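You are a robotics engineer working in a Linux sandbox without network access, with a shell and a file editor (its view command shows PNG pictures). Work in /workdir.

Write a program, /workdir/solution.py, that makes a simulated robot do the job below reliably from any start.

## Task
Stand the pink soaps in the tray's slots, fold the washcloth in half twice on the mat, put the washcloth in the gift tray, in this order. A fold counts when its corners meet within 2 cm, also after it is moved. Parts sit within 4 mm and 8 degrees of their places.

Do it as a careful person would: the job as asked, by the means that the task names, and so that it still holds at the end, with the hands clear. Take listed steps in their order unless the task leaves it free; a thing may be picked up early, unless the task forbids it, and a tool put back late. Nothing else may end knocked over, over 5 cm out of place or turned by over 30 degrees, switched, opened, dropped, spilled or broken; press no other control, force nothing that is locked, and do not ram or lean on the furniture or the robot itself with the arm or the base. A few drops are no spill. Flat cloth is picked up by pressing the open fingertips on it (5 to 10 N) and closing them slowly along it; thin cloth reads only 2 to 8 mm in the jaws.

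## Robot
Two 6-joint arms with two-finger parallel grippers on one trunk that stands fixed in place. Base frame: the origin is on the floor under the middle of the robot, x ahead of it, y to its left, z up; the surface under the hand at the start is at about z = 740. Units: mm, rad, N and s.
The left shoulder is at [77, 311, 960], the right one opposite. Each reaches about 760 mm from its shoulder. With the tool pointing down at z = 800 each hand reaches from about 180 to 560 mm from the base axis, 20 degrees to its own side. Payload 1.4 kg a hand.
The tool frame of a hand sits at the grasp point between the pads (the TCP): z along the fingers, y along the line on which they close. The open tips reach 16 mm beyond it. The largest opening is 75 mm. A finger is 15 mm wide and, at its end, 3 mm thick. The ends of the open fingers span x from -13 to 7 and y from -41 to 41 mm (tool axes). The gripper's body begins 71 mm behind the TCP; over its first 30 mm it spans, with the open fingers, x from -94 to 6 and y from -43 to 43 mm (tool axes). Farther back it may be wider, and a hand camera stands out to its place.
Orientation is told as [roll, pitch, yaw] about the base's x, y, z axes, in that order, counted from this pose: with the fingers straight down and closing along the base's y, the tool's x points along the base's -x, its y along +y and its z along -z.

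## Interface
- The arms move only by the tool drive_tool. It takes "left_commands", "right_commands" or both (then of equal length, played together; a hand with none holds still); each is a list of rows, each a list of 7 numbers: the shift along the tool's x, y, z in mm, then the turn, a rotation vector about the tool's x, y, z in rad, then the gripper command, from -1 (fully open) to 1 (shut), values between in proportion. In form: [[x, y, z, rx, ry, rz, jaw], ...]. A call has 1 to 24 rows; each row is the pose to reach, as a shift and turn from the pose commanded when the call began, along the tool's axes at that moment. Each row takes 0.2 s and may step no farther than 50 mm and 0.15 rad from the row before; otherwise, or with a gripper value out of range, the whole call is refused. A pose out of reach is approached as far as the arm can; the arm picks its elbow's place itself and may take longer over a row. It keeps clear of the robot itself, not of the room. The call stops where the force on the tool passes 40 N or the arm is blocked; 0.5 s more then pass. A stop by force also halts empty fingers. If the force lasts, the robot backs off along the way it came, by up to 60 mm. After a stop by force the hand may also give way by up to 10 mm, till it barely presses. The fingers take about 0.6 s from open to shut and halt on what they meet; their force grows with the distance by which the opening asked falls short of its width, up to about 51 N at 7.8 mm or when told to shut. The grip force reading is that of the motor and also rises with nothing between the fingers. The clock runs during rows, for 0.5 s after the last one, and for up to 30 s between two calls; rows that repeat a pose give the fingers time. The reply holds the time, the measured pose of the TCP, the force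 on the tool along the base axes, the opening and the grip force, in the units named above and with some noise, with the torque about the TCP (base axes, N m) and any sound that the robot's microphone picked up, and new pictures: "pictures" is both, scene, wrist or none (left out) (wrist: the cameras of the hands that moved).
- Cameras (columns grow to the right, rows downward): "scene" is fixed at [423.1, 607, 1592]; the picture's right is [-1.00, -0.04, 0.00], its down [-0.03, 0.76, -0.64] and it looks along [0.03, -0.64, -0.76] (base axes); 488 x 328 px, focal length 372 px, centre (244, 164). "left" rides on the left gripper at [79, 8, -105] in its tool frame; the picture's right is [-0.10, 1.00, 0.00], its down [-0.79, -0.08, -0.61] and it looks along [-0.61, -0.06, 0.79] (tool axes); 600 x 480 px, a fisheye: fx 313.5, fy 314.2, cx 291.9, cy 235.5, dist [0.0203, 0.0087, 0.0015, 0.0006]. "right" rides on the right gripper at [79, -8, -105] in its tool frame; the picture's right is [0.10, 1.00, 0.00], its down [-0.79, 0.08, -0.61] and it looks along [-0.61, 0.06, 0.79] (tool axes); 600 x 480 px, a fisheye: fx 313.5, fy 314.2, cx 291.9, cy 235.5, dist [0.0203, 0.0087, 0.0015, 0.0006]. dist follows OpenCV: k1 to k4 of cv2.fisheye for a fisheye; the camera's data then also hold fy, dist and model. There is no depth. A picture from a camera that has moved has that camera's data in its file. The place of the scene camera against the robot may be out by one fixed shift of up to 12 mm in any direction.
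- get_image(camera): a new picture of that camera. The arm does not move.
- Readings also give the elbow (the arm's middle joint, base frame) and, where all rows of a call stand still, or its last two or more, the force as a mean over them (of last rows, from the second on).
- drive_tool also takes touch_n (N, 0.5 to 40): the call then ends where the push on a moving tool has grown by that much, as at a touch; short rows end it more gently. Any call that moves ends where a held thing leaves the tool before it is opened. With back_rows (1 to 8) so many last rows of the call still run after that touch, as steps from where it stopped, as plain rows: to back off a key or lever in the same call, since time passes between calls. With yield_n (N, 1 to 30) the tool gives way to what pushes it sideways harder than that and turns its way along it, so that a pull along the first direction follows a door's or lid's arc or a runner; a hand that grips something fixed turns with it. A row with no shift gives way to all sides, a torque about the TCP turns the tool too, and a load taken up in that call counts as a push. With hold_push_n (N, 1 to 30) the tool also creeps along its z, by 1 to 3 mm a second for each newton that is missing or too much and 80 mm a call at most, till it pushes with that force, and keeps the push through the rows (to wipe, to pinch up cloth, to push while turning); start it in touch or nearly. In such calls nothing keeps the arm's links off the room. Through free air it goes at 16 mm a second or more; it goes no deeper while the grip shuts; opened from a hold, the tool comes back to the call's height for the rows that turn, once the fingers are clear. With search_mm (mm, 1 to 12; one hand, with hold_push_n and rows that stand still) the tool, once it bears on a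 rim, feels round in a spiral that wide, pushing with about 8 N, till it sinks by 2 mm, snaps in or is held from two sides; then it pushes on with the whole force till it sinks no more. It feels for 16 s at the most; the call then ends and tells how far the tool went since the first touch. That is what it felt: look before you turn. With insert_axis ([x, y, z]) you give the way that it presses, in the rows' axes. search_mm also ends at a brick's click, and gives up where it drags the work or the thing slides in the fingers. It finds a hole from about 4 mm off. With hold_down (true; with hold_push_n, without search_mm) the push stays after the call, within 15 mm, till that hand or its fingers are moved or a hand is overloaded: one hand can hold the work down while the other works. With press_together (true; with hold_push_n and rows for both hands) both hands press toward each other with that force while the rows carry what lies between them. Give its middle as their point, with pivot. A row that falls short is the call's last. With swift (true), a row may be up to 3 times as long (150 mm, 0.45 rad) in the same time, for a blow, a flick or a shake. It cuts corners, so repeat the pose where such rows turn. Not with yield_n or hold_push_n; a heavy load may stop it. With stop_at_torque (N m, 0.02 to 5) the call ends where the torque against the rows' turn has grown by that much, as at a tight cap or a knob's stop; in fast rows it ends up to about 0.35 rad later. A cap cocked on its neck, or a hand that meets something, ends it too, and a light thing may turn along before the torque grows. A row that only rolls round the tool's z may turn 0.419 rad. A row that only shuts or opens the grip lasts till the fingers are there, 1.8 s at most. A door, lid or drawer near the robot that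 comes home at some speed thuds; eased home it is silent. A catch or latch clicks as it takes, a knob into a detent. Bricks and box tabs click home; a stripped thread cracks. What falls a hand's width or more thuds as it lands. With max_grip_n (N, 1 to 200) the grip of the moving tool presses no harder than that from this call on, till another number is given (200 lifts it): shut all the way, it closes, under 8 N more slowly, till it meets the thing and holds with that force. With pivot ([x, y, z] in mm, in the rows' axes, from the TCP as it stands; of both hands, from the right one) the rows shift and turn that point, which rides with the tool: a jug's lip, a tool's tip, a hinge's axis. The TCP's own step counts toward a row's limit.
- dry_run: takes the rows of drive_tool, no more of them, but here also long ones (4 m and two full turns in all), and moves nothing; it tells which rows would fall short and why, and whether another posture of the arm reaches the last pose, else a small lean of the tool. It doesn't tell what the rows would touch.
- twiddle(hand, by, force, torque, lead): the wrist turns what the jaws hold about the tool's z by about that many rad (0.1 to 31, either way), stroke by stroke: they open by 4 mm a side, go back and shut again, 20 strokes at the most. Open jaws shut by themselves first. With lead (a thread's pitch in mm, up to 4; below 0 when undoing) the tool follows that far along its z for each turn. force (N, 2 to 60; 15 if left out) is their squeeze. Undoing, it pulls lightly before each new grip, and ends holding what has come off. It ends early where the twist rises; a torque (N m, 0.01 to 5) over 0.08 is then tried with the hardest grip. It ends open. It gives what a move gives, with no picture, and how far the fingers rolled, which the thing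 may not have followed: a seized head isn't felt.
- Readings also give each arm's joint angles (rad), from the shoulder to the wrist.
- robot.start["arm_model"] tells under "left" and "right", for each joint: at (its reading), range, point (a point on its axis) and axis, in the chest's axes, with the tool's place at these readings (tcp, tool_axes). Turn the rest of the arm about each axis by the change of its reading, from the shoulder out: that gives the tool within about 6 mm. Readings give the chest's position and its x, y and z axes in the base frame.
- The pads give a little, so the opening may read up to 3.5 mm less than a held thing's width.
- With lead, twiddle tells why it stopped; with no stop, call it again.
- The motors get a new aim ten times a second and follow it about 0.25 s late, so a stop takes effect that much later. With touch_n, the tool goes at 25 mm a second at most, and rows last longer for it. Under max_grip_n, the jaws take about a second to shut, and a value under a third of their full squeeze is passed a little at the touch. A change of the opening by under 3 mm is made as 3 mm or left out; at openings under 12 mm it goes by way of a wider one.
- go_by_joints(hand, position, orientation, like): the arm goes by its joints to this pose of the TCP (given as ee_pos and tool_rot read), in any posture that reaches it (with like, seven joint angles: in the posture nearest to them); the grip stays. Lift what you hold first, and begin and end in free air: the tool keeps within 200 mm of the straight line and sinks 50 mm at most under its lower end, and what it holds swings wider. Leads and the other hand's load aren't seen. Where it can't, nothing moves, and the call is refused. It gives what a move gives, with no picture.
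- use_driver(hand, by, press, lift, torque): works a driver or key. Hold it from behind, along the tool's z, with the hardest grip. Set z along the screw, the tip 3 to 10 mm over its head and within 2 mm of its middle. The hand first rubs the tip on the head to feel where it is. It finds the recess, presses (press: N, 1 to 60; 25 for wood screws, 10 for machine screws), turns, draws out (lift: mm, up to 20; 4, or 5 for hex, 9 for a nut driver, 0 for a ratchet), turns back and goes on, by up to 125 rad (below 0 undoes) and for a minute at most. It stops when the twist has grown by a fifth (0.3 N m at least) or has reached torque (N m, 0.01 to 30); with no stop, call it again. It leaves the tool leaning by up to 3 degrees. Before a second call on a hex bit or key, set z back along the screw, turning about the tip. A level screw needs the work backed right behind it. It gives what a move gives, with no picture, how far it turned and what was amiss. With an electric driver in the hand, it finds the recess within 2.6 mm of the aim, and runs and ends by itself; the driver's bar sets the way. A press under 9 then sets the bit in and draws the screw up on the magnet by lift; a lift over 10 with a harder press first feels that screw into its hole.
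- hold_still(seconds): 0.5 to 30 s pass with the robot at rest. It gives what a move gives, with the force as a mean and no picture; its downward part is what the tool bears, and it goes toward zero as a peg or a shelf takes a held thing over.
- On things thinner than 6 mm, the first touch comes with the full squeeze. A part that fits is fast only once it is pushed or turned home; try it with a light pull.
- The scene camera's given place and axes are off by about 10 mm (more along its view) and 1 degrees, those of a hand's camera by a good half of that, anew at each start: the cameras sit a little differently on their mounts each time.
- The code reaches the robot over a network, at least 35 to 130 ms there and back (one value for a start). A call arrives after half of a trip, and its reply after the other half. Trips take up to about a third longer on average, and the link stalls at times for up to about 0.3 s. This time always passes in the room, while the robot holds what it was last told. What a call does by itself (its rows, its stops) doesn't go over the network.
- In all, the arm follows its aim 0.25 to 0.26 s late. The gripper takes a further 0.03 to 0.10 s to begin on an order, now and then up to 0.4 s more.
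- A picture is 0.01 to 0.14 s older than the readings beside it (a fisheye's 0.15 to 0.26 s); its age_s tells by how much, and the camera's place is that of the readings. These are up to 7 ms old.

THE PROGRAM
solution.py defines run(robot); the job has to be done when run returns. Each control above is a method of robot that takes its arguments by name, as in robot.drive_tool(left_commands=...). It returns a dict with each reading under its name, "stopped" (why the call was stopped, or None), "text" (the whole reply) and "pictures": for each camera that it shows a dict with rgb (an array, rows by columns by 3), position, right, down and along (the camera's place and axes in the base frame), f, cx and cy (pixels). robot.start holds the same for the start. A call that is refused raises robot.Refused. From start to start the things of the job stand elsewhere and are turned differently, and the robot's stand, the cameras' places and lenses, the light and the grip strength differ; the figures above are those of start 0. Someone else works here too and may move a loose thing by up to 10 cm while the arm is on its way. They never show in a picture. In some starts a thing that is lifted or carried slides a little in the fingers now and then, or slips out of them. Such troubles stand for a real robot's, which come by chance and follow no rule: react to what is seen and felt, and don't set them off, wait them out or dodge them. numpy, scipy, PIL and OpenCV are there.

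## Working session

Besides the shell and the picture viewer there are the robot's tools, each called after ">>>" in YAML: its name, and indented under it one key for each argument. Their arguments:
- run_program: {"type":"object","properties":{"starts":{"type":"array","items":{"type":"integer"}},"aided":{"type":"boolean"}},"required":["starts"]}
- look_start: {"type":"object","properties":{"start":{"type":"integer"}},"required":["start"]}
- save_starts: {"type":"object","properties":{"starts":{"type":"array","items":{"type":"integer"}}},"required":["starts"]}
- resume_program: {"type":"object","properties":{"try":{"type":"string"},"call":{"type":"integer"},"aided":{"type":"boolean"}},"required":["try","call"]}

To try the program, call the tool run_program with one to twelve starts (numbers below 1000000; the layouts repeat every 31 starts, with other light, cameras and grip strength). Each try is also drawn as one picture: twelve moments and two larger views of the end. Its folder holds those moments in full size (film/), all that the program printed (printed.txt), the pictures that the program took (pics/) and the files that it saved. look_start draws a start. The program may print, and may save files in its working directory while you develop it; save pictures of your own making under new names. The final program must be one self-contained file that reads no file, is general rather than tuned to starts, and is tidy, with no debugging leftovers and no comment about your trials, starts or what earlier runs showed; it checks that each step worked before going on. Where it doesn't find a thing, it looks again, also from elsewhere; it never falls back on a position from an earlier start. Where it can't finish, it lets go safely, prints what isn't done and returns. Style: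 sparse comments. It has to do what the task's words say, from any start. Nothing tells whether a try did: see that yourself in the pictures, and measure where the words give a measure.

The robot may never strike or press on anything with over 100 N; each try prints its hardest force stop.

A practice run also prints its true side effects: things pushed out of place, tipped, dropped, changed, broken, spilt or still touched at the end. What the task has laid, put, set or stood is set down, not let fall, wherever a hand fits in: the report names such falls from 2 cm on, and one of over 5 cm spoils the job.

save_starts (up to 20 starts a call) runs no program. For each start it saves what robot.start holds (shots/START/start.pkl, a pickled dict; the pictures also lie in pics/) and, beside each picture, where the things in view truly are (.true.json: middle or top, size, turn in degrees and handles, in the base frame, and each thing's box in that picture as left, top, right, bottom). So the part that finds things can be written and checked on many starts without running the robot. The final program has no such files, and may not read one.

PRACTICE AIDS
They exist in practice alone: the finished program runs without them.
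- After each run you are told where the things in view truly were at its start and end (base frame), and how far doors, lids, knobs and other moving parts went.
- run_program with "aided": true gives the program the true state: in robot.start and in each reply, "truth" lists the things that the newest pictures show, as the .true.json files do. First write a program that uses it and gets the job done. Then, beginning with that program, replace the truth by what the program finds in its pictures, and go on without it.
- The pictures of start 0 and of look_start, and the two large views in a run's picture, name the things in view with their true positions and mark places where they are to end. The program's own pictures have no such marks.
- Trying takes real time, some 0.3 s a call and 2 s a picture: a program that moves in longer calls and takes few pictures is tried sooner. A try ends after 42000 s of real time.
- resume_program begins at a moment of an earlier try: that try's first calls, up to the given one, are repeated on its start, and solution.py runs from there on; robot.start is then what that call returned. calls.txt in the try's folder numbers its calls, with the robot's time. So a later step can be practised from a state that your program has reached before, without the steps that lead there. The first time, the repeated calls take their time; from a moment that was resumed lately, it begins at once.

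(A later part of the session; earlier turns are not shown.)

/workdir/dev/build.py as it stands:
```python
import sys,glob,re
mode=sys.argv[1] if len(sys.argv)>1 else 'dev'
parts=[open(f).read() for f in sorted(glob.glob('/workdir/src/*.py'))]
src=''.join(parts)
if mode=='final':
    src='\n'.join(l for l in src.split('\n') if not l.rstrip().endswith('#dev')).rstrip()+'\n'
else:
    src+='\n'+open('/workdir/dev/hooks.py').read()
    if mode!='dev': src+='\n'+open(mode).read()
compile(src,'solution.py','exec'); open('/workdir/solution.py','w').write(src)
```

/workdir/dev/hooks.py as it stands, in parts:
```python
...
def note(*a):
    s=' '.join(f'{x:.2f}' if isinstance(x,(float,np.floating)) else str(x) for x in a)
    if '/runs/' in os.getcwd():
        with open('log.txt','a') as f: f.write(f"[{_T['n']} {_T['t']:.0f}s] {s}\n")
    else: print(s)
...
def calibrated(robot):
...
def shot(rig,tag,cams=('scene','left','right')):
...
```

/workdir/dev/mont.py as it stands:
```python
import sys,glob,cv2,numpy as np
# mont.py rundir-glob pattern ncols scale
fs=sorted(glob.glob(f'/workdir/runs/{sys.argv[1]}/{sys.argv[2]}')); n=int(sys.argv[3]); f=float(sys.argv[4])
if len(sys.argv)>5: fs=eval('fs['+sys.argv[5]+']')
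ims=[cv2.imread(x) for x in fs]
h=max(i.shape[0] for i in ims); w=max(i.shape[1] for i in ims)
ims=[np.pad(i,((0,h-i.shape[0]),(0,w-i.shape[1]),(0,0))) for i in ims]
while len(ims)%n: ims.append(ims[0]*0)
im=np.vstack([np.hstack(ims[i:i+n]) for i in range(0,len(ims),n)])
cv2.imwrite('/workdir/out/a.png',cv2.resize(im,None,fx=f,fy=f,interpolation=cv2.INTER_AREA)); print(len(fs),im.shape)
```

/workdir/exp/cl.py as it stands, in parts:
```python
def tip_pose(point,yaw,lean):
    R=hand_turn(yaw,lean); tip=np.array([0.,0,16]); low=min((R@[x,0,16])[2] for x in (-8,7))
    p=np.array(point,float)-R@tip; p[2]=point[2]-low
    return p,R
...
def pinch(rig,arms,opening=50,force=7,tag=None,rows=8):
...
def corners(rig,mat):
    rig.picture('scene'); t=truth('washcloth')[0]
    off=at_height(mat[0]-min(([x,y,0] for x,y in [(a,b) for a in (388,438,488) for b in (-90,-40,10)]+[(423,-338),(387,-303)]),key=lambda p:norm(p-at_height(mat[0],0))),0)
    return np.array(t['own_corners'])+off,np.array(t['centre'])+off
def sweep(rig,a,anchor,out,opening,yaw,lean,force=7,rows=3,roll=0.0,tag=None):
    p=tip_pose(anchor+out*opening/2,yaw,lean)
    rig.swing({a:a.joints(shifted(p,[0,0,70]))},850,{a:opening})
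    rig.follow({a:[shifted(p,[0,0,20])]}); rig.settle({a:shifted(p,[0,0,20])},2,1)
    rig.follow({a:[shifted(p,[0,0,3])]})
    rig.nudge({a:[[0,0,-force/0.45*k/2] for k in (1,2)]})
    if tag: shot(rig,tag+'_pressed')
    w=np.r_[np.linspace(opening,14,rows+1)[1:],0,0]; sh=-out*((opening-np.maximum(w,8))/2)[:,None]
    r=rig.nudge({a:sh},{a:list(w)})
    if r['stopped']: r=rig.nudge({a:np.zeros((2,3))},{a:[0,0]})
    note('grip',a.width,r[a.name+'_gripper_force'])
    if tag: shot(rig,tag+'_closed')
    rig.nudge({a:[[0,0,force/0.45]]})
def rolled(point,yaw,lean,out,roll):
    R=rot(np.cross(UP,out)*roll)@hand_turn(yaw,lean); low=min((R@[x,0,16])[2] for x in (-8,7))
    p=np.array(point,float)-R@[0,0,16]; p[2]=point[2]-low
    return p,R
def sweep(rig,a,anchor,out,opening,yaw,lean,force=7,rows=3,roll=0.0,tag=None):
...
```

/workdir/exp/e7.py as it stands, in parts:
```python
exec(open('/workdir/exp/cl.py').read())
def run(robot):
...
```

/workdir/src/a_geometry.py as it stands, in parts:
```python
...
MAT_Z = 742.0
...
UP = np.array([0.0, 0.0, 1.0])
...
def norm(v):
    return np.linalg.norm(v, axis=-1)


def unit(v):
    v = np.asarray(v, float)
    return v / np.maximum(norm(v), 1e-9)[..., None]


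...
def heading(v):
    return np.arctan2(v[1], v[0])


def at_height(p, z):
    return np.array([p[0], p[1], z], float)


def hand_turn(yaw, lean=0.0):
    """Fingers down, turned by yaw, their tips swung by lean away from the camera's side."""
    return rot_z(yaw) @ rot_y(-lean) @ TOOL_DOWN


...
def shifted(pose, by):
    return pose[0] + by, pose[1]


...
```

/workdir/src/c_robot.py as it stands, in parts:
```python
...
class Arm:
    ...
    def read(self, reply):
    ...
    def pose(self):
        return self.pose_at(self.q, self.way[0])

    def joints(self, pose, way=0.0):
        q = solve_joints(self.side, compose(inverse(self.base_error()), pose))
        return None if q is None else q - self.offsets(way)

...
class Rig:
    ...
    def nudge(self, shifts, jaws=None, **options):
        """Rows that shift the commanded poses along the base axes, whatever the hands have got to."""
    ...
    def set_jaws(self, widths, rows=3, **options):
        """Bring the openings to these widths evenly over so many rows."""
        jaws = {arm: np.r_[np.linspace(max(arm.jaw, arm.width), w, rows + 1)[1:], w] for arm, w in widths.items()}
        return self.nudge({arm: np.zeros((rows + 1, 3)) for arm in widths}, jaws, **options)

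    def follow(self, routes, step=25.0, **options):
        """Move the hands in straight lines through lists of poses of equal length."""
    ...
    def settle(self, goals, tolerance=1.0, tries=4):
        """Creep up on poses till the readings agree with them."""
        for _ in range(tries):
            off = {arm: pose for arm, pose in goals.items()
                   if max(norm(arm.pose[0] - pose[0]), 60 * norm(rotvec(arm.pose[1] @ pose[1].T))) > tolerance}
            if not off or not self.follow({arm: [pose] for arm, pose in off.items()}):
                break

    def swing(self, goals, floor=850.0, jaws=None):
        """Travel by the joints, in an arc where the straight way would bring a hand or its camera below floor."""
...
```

View /workdir/out/a.png

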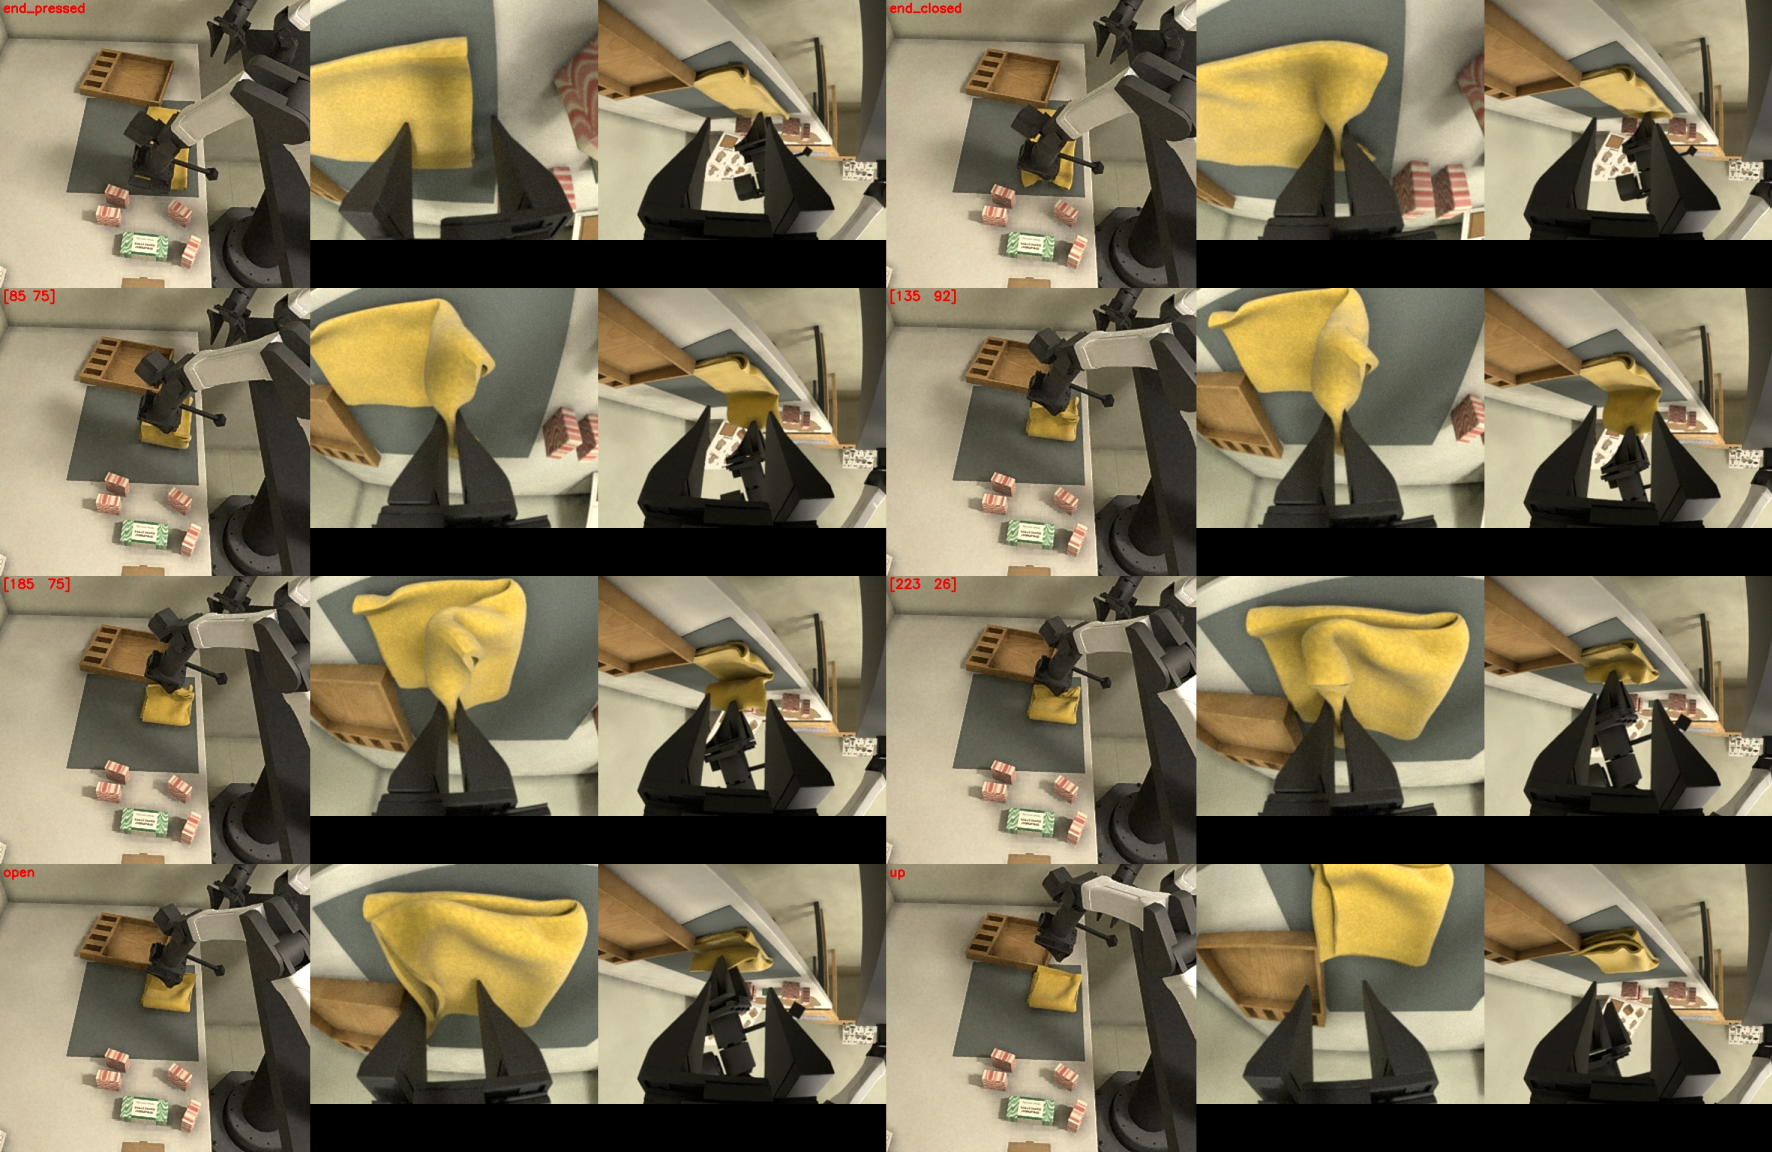

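```bash
cd /workdir
cat > exp/e9.py <<'E'
exec(open('/workdir/exp/cl.py').read())
def run(robot):
    rig,mat=calibrated(robot); L,R=rig.arms
    C,_=corners(rig,mat); s=unit(at_height(C[0]-C[1],0)); d=np.cross(UP,s)
    P={L:at_height(C[0]+133.5*d-15*s,MAT_Z),R:at_height(C[1]+133.5*d+20*s,MAT_Z)}
    yaw={a:heading(-a.side*s) for a in P}
    pinch(rig,{a:(P[a],yaw[a],0.15) for a in P},opening=45,rows=2)
    def go(pts,step=22):
        rig.follow({a:[tip_pose(P[a]+u*d+v*s+[0,0,z],yaw[a],0.25) for u,v,z in pts] for a in rig.arms},step); shot(rig,f'{pts[-1]}',('scene',))
    go([(0,0,90),(0,0,150),(-15,38,150)]); go([(-5,38,115),(25,38,90),(75,38,50),(100,38,12)])
    rig.set_jaws({a:45 for a in rig.arms},1)
    rig.follow({a:[shifted(a.pose,[0,0,100])] for a in rig.arms}); shot(rig,'up')
    rig.swing({R:R.joints((np.array([250,-260,880.]),hand_turn(0.9,0.8)))}); shot(rig,'half')
E
cat > exp/e8.py <<'E'
exec(open('/workdir/exp/cl.py').read())
def fold2(rig,mat,g=48,opening=62,drag=15,roll=0.14,roll2=0.14,zend=24,over=0):
    L,R=rig.arms; a=L
    C,_=corners(rig,mat); s=unit(at_height(C[0]+C[3]-C[1]-C[2],0)); d=np.cross(UP,s); yaw=heading(-d)
    E=at_height((C[0]+C[3])/2+62*d,MAT_Z); length=norm((C[0]+C[3]-C[1]-C[2])/2)
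    sweep(rig,a,E-g*s,s,opening,yaw,0.3,roll=roll,force=8,tag='end',drag=drag)
    def go(pts,step=20):
        rig.follow({a:[rolled(E-u*s+[0,0,z],yaw,0.3+0.1*u/250,s,roll+(roll2-roll)*(u-g)/(length-2*g)) for u,z in pts]},step); shot(rig,f'{np.int32(pts[-1])}',('scene','left'))
    r=length/2-g
    go([(length/2-r*np.cos(t),r*np.sin(t)) for t in np.radians([25,55,90,125,150])]+[(length-g-4+over,zend)])
    rig.set_jaws({a:40},1); shot(rig,'open',('scene','left'))
    rig.follow({a:[shifted(a.pose,[0,0,90]-20*s)]}); shot(rig,'up')
E
python3 - <<'E'
s=open('/workdir/exp/cl.py').read()
i=s.index('def sweep'); j=s.index('def rolled'); s=s[:i]+s[j:]
s=s.replace("roll=0.0,tag=None):\n    p=rolled","roll=0.0,tag=None,drag=0):\n    p=rolled").replace("((opening-np.maximum(w,8))/2)[:,None]","((opening-np.maximum(w,8))/2+drag*np.minimum(np.arange(1,len(w)+1)/2,1))[:,None]")
open('/workdir/exp/cl.py','w').write(s)
s=open('/workdir/exp/e9.py').read().replace("def run","exec(open('/workdir/exp/e8.py').read())\ndef run")+"    fold2(rig,mat,drag=25)\n"
open('/workdir/exp/e9.py','w').write(s)
E
python3 dev/build.py exp/e9.py
```

```text
(no output)
```

>>> resume_program:
  try: "010_start0"
  call: 77
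  aided: true

```text
start 0: the program ran to its end; ended at 114 s after 49 calls; force stops 0; side effects: none; picture: runs/018_start0/film.png
truly, at the start (base frame, mm): gift tray middle [533.0, -296.0, 756.0], turned -12.0 degrees; guest soap middle [344.0, 283.0, 767.0], turned -115.0 degrees; guest soap middle [536.0, 206.0, 767.0], turned -7.0 degrees; guest soap middle [369.0, 190.0, 767.0], turned -35.0 degrees; guest soap middle [522.0, 152.0, 767.0], turned 161.0 degrees; washcloth middle [441.0, -27.0, 760.0], its own corners [[454.0, -25.0, 745.0], [529.0, -109.0, 745.0], [321.0, -20.0, 745.0], [446.0, 112.0, 746.0]], 40% lying open; mat top [488.0, -40.0, 742.0], turned -90.0 degrees; gift tray top [500.0, -289.0, 746.0], turned -12.0 degrees; brown mailer right front ear middle [369.0, 433.0, 741.0], turned to -0.0 degrees (shut 90.0, open 0.0); brown mailer front wall middle [368.0, 540.0, 741.0], turned to 0.0 degrees (shut 90.0, open 0.0); brown mailer right outer wall middle [447.0, 424.0, 741.0], turned to -0.0 degrees (shut 90.0, open 0.0); brown mailer right wall top middle [447.0, 393.0, 741.0], turned to -0.0 degrees (shut 90.0, open 0.0); brown mailer middle [447.0, 540.0, 741.0], turned -90.0 degrees; brown mailer right inner wall middle [447.0, 363.0, 741.0], turned to -0.0 degrees (shut 90.0, open 0.0); brown mailer left front ear middle [369.0, 647.0, 741.0], turned to -0.0 degrees (shut 90.0, open 0.0); banded soap bar middle [448.0, 270.0, 755.0], turned -4.0 degrees
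truly, at the end (base frame, mm): gift tray middle [533.0, -296.0, 756.0], turned -12.0 degrees; guest soap middle [344.0, 283.0, 767.0], turned -115.0 degrees; guest soap middle [536.0, 206.0, 767.0], turned -7.0 degrees; guest soap middle [369.0, 190.0, 767.0], turned -35.0 degrees; guest soap middle [522.0, 152.0, 767.0], turned 161.0 degrees; washcloth middle [399.0, -66.0, 755.0], its own corners [[447.0, -159.0, 747.0], [461.0, -130.0, 751.0], [450.0, -129.0, 745.0], [448.0, -137.0, 765.0]], 28% lying open; mat top [488.0, -40.0, 742.0], turned -90.0 degrees; gift tray top [500.0, -289.0, 746.0], turned -12.0 degrees; banded soap bar middle [448.0, 270.0, 755.0], turned -4.0 degrees
truly, parts that move: brown mailer right front ear turns from 90 (shut) to 0 (open) degrees: -0 at the start, -0 to -0 on the way, -0 at the end; brown mailer front wall turns from 90 (shut) to 0 (open) degrees: 0 at the start, 0 to 0 on the way, 0 at the end; brown mailer right outer wall turns from 90 (shut) to 0 (open) degrees: -0 at the start, -0 to -0 on the way, -0 at the end; brown mailer right wall top turns from 90 (shut) to 0 (open) degrees: -0 at the start, -0 to -0 on the way, -0 at the end; brown mailer right inner wall turns from 90 (shut) to 0 (open) degrees: -0 at the start, -0 to -0 on the way, -0 at the end; brown mailer left front ear turns from 90 (shut) to 0 (open) degrees: -0 at the start, -0 to -0 on the way, -0 at the end; brown mailer right back ear turns from 90 (shut) to 0 (open) degrees: 0 at the start, 0 to 0 on the way, 0 at the end; brown mailer right lid wing turns from 90 (shut) to 0 (open) degrees: 0 at the start, 0 to 0 on the way, 0 at the end
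```

```bash
cd /workdir; cat runs/018*/log.txt | cut -c1-330; python3 dev/mont.py '018*' 'd*.jpg' 2 0.55 3:
```

```text
[10 82s] grip [(6.3, 9.0), (5.5, 9.0)]
[13 85s] grip [(3.8, 50.5), (5.0, 7.1)]
[15 88s] (-15, 38, 150) ('l', [485, 131, 912], 3.8, [-4, 0, -1]) ('r', [457, -117, 911], 5.0, [-8, -3, -2]) [[485, 143, 773], [469, -129, 773], [461, -127, 775], [481, 147, 777]] 0.09 910.00
[17 90s] (100, 38, 12) ('l', [368, 142, 772], 3.8, [1, 0, 1]) ('r', [344, -105, 773], 5.0, [0, -1, 2]) [[491, 142, 749], [461, -133, 751], [450, -129, 745], [484, 145, 744]] 0.48 772.00
[22 94s] up ('l', [366, 142, 869], 44.7, [0, 1, -3]) ('r', [344, -107, 871], 45.1, [1, 0, -2]) [[491, 142, 749], [461, -133, 751], [450, -129, 745], [484, 144, 744]] 0.50 771.00
[26 97s] half ('l', [366, 142, 870], 44.7, [0, 1, -2]) ('r', [251, -260, 881], 45.1, [2, -2, 1]) [[491, 142, 749], [461, -133, 751], [450, -129, 745], [484, 144, 744]] 0.50 771.00
[34 104s] end_pressed ('l', [415, 136, 759], 61.7, [-8, 2, 12]) ('r', [250, -260, 881], 45.1, [2, -1, 0]) [[491, 142, 749], [461, -133, 751], [450, -129, 745], [484, 144, 744]] 0.50 771.00
[35 106s] grip 7.60 45.50
[38 106s] end_closed ('l', [413, 110, 760], 7.6, [-4, 8, 19]) ('r', [250, -260, 880], 45.1, [1, 0, 1]) [[477, 142, 757], [461, -130, 753], [450, -129, 746], [469, 140, 753]] 0.47 778.00
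[42 110s] [223  24] ('l', [385, -87, 790], 6.7, [-3, 4, 2]) ('r', [250, -260, 880], 45.1, [0, -1, 1]) [[455, -71, 791], [461, -130, 752], [450, -129, 745], [447, -73, 784]] 0.24 800.00
[45 112s] open ('l', [386, -90, 790], 39.7, [-2, 3, 1]) ('r', [250, -260, 880], 45.1, [1, -1, 1]) [[452, -135, 796], [461, -130, 751], [450, -129, 745], [449, -127, 783]] 0.25 805.00
[49 114s] up ('l', [383, -110, 878], 39.7, [0, 2, -2]) ('r', [250, -260, 880], 45.1, [2, -1, 1]) [[447, -159, 747], [461, -130, 751], [450, -129, 745], [448, -137, 765]] 0.28 790.00
6 (1440, 2954, 3)
```

View /workdir/out/a.png

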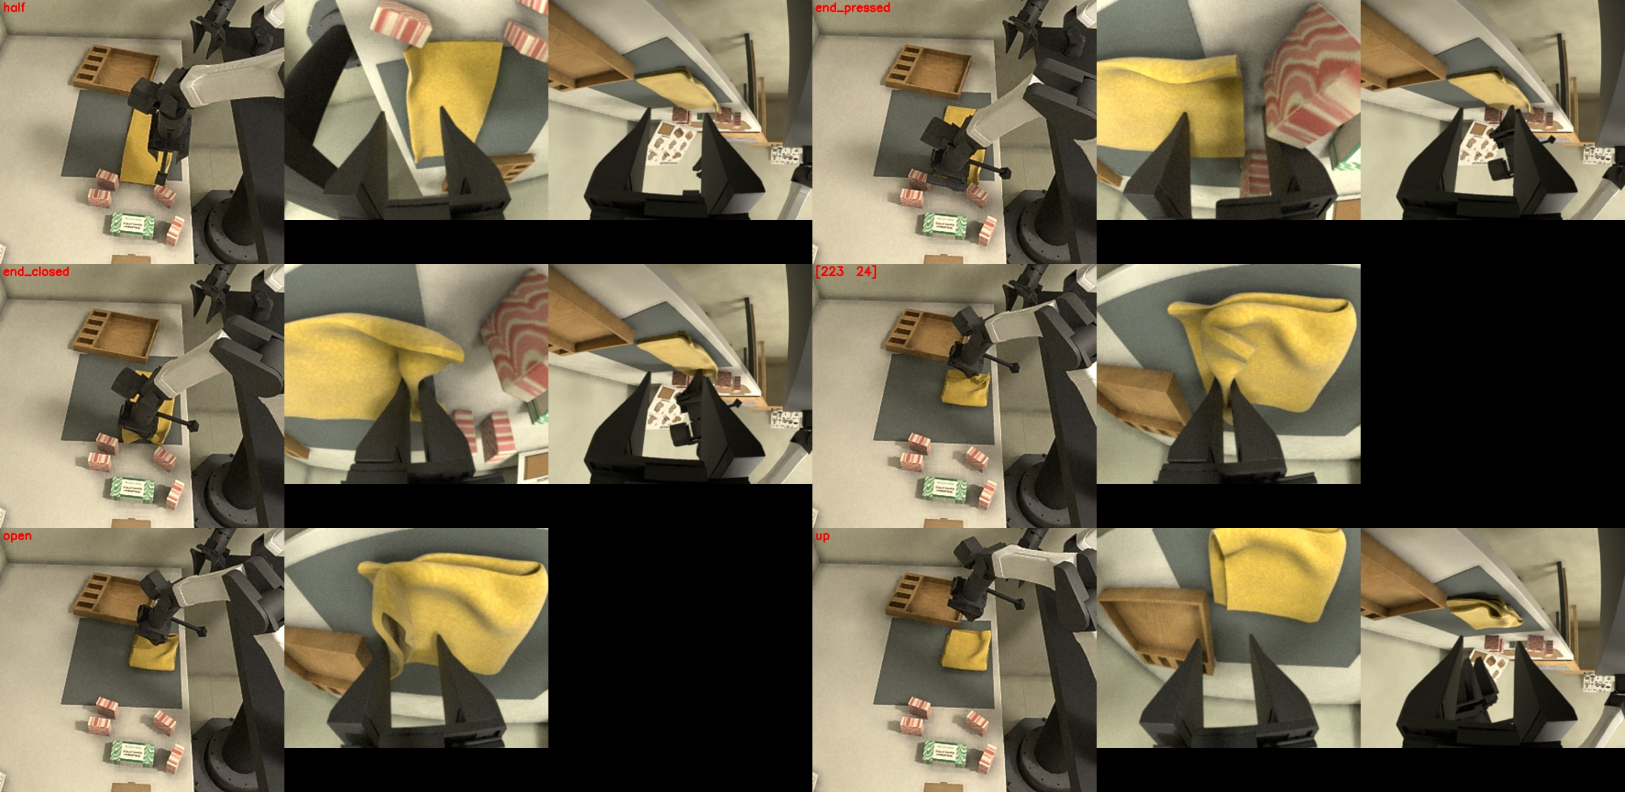

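```bash
cd /workdir && grep -n "" runs/018*/calls.txt | sed -n '103p'; cat > exp/e10.py <<'E'
exec(open('/workdir/exp/cl.py').read())
def cs(rig,mat): return corners(rig,mat)[0]
def grab_end(rig,mat,a,E,s,yaw,lean,g,drag,roll=0.14,force=7,light=3):
    opening=75; C0=cs(rig,mat)
    p=rolled(E-(g-drag)*s+s*opening/2+UP*8,yaw,lean,s,0.0)
    rig.swing({a:a.joints(shifted(p,[0,0,60]))},850,{a:opening})
    rig.follow({a:[shifted(p,[0,0,14])]}); rig.settle({a:shifted(p,[0,0,14])},2,1)
    rig.follow({a:[shifted(p,[0,0,-light/0.45])]}); x0=a.pose[0].copy(); note('pressed',x0-p[0],a.force)
    for k in range(4):
        rest=drag-(x0-a.pose[0])@s
        if rest<3: break
        rig.nudge({a:[-s*rest/2,-s*rest]}); note('dragged',(x0-a.pose[0])@s,a.pose[0][2]-p[0][2],a.force,((C0-cs(rig,mat))@s))
    shot(rig,'dragged',('left',))
    anchor=at_height(a.pose[0]+a.pose[1]@[0,0,16]-s*opening/2,MAT_Z); g=(E-anchor)@s
    p=rolled(anchor+s*opening/2+UP*opening/2*np.sin(roll),yaw,lean,s,roll)
    rig.follow({a:[p]}); rig.nudge({a:[[0,0,-force/0.45]]}); note('down',a.pose[0]-p[0],a.force,((C0-cs(rig,mat))@s))
    w=np.array([55,35,14,0,0.]); sh=-(s+UP*np.sin(roll)*0.5)*((opening-np.maximum(w,8))/2*1.25)[:,None]
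    r=rig.nudge({a:sh},{a:list(w)})
    if r['stopped']: r=rig.nudge({a:np.zeros((2,3))},{a:[0,0]})
    note('grip',a.width,r[a.name+'_gripper_force'],'g',g,(E-a.pose[0]-a.pose[1]@[0,0,16])@s+4,a.force,((C0-cs(rig,mat))@s)); shot(rig,'closed',('left',))
    rig.nudge({a:[[0,0,force/0.45]]})
    return g
def run(robot):
    rig,mat=calibrated(robot); L,R=rig.arms; a=L; roll=0.14
    C=cs(rig,mat); s=unit(at_height(C[0]+C[3]-C[1]-C[2],0)); d=np.cross(UP,s); yaw=heading(-d)
    E=at_height((C[0]+C[3])/2+60*d,MAT_Z); length=norm((C[0]+C[3]-C[1]-C[2])/2)
    g=grab_end(rig,mat,a,E,s,yaw,0.3,48,22)
    def go(pts,step=20):
        rig.follow({a:[rolled(E-u*s+[0,0,z],yaw,0.3+0.1*u/250,s,roll) for u,z in pts]},step); shot(rig,f'{np.int32(pts[-1])}',('left',))
    r=length/2-g-4
    go([(length/2-4-r*np.cos(t),r*np.sin(t)) for t in np.radians([25,55,90,125,150])]+[(length-g-15,24)])
    rig.set_jaws({a:40},1); shot(rig,'open',('left',))
    rig.follow({a:[shifted(a.pose,[0,0,90]-20*s)]}); shot(rig,'up',('left',)); shot(rig,'up',('right',)); note(cs(rig,mat))
E
python3 dev/build.py exp/e10.py
```

```text
103:103 97.1 s get_image
```

>>> resume_program:
  try: "018_start0"
  call: 103
  aided: true

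```text
start 0: the program ran to its end; ended at 118 s after 30 calls; force stops 0; side effects: none; picture: runs/019_start0/film.png
truly, at the start (base frame, mm): gift tray middle [533.0, -296.0, 756.0], turned -12.0 degrees; guest soap middle [344.0, 283.0, 767.0], turned -115.0 degrees; guest soap middle [536.0, 206.0, 767.0], turned -7.0 degrees; guest soap middle [369.0, 190.0, 767.0], turned -35.0 degrees; guest soap middle [522.0, 152.0, 767.0], turned 161.0 degrees; washcloth middle [441.0, -27.0, 760.0], its own corners [[454.0, -25.0, 745.0], [529.0, -109.0, 745.0], [321.0, -20.0, 745.0], [446.0, 112.0, 746.0]], 40% lying open; mat top [488.0, -40.0, 742.0], turned -90.0 degrees; gift tray top [500.0, -289.0, 746.0], turned -12.0 degrees; brown mailer right front ear middle [369.0, 433.0, 741.0], turned to -0.0 degrees (shut 90.0, open 0.0); brown mailer front wall middle [368.0, 540.0, 741.0], turned to 0.0 degrees (shut 90.0, open 0.0); brown mailer right outer wall middle [447.0, 424.0, 741.0], turned to -0.0 degrees (shut 90.0, open 0.0); brown mailer right wall top middle [447.0, 393.0, 741.0], turned to -0.0 degrees (shut 90.0, open 0.0); brown mailer middle [447.0, 540.0, 741.0], turned -90.0 degrees; brown mailer right inner wall middle [447.0, 363.0, 741.0], turned to -0.0 degrees (shut 90.0, open 0.0); brown mailer left front ear middle [369.0, 647.0, 741.0], turned to -0.0 degrees (shut 90.0, open 0.0); banded soap bar middle [448.0, 270.0, 755.0], turned -4.0 degrees
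truly, at the end (base frame, mm): gift tray middle [533.0, -296.0, 756.0], turned -12.0 degrees; guest soap middle [344.0, 283.0, 767.0], turned -115.0 degrees; guest soap middle [536.0, 206.0, 767.0], turned -7.0 degrees; guest soap middle [369.0, 190.0, 767.0], turned -35.0 degrees; guest soap middle [522.0, 152.0, 767.0], turned 161.0 degrees; washcloth middle [400.0, -43.0, 755.0], its own corners [[445.0, -111.0, 760.0], [461.0, -133.0, 751.0], [450.0, -129.0, 745.0], [441.0, -89.0, 767.0]], 30% lying open; mat top [488.0, -40.0, 742.0], turned -90.0 degrees; gift tray top [500.0, -289.0, 746.0], turned -12.0 degrees; banded soap bar middle [448.0, 270.0, 755.0], turned -4.0 degrees
truly, parts that move: brown mailer right front ear turns from 90 (shut) to 0 (open) degrees: -0 at the start, -0 to -0 on the way, -0 at the end; brown mailer front wall turns from 90 (shut) to 0 (open) degrees: 0 at the start, 0 to 0 on the way, 0 at the end; brown mailer right outer wall turns from 90 (shut) to 0 (open) degrees: -0 at the start, -0 to -0 on the way, -0 at the end; brown mailer right wall top turns from 90 (shut) to 0 (open) degrees: -0 at the start, -0 to -0 on the way, -0 at the end; brown mailer right inner wall turns from 90 (shut) to 0 (open) degrees: -0 at the start, -0 to -0 on the way, -0 at the end; brown mailer left front ear turns from 90 (shut) to 0 (open) degrees: -0 at the start, -0 to -0 on the way, -0 at the end; brown mailer right back ear turns from 90 (shut) to 0 (open) degrees: 0 at the start, 0 to 0 on the way, 0 at the end; brown mailer right lid wing turns from 90 (shut) to 0 (open) degrees: 0 at the start, 0 to 0 on the way, 0 at the end
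```

```bash
cd /workdir; cat runs/019*/log.txt | cut -c1-230; python3 dev/mont.py '019*' 'd*.jpg' 3 0.7
```

```text
[8 103s] pressed [-0.87 -0.12 -5.13] [ 1.2 -0.2  5.1]
[10 104s] dragged 5.57 -2.80 [-1.6  5.4  4.7] [ 0.    0.    0.   -0.99]
[12 105s] dragged 14.68 -2.06 [-3.1  6.4  5.2] [0.35 0.   0.   0.23]
[14 106s] dragged 24.79 -1.31 [-2.5  4.9  4.7] [5.78 0.   0.   5.66]
[15 106s] dragged ('l', [419, 136, 766], 74.5, [-2, 5, 5]) ('r', [250, -260, 880], 45.1, [2, -2, 2]) [[484, 137, 750], [461, -133, 751], [450, -129, 745], [478, 139, 745]] 0.48 772.00
[18 108s] down [ 0.62 -8.19 -3.42] [-2.2  3.  11.8] [11.85  0.    0.   12.85]
[20 110s] grip 7.30 27.20 g 50.02 54.51 [-3.8  8.9 11.1] [17.7   0.    0.   20.61]
[21 110s] closed ('l', [423, 101, 762], 7.3, [-4, 9, 11]) ('r', [250, -260, 880], 45.1, [2, -2, 1]) [[484, 125, 764], [461, -133, 751], [450, -129, 745], [469, 125, 752]] 0.46 773.00
[24 115s] [210  24] ('l', [386, -63, 780], 4.4, [0, 3, 2]) ('r', [250, -260, 880], 45.1, [1, -1, 1]) [[450, -78, 792], [461, -133, 751], [450, -129, 745], [420, -53, 788]] 0.29 805.00
[26 116s] open ('l', [386, -62, 778], 39.5, [-2, 3, 1]) ('r', [250, -260, 880], 45.1, [1, -1, 1]) [[445, -104, 775], [461, -133, 752], [450, -129, 745], [439, -86, 774]] 0.30 793.00
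[28 118s] up ('l', [383, -83, 865], 39.5, [0, -1, -3]) ('r', [250, -260, 880], 45.1, [1, 0, 2]) [[445, -111, 760], [461, -133, 751], [450, -129, 745], [441, -89, 767]] 0.30 789.00
[29 118s] up ('l', [383, -83, 865], 39.5, [0, -1, -3]) ('r', [250, -260, 880], 45.1, [1, 0, 2]) [[445, -111, 760], [461, -133, 751], [450, -129, 745], [441, -89, 767]] 0.30 789.00
[30 118s] [[ 441.83 -111.91  760.  ]
 [ 457.83 -133.91  751.  ]
 [ 446.83 -129.91  745.  ]
 [ 437.83  -89.91  767.  ]]
6 (960, 1440, 3)
```

View /workdir/out/a.png

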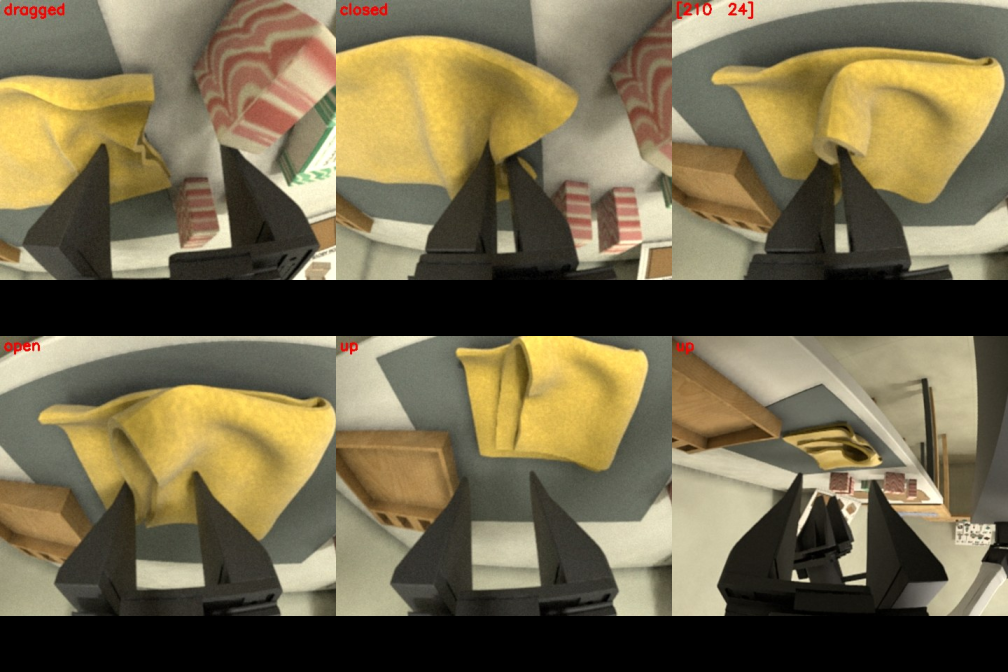

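```bash
cd /workdir && ls && wc -l src/* dev/* exp/*
```

```text
ck
dev
exp
out
pics
runs
shots
solution.py
src
start0
  170 src/a_geometry.py
  366 src/b_vision.py
  377 src/c_robot.py
   32 dev/base0.py
   10 dev/build.py
   65 dev/fit0.py
   57 dev/hooks.py
   22 dev/kin.py
   34 dev/lay.py
   15 dev/lib.py
   10 dev/mont.py
   12 dev/t1.py
   28 dev/t2.py
   30 dev/t3.py
   10 dev/t4.py
   33 dev/t5.py
   19 dev/t6.py
   14 dev/t7.py
    7 dev/t8.py
   30 dev/vis0.py
   49 exp/cl.py
   23 exp/e1.py
   33 exp/e10.py
   19 exp/e2.py
   19 exp/e3.py
   13 exp/e4.py
   14 exp/e5.py
   10 exp/e6.py
   18 exp/e7.py
   12 exp/e8.py
   15 exp/e9.py
 1566 total
```

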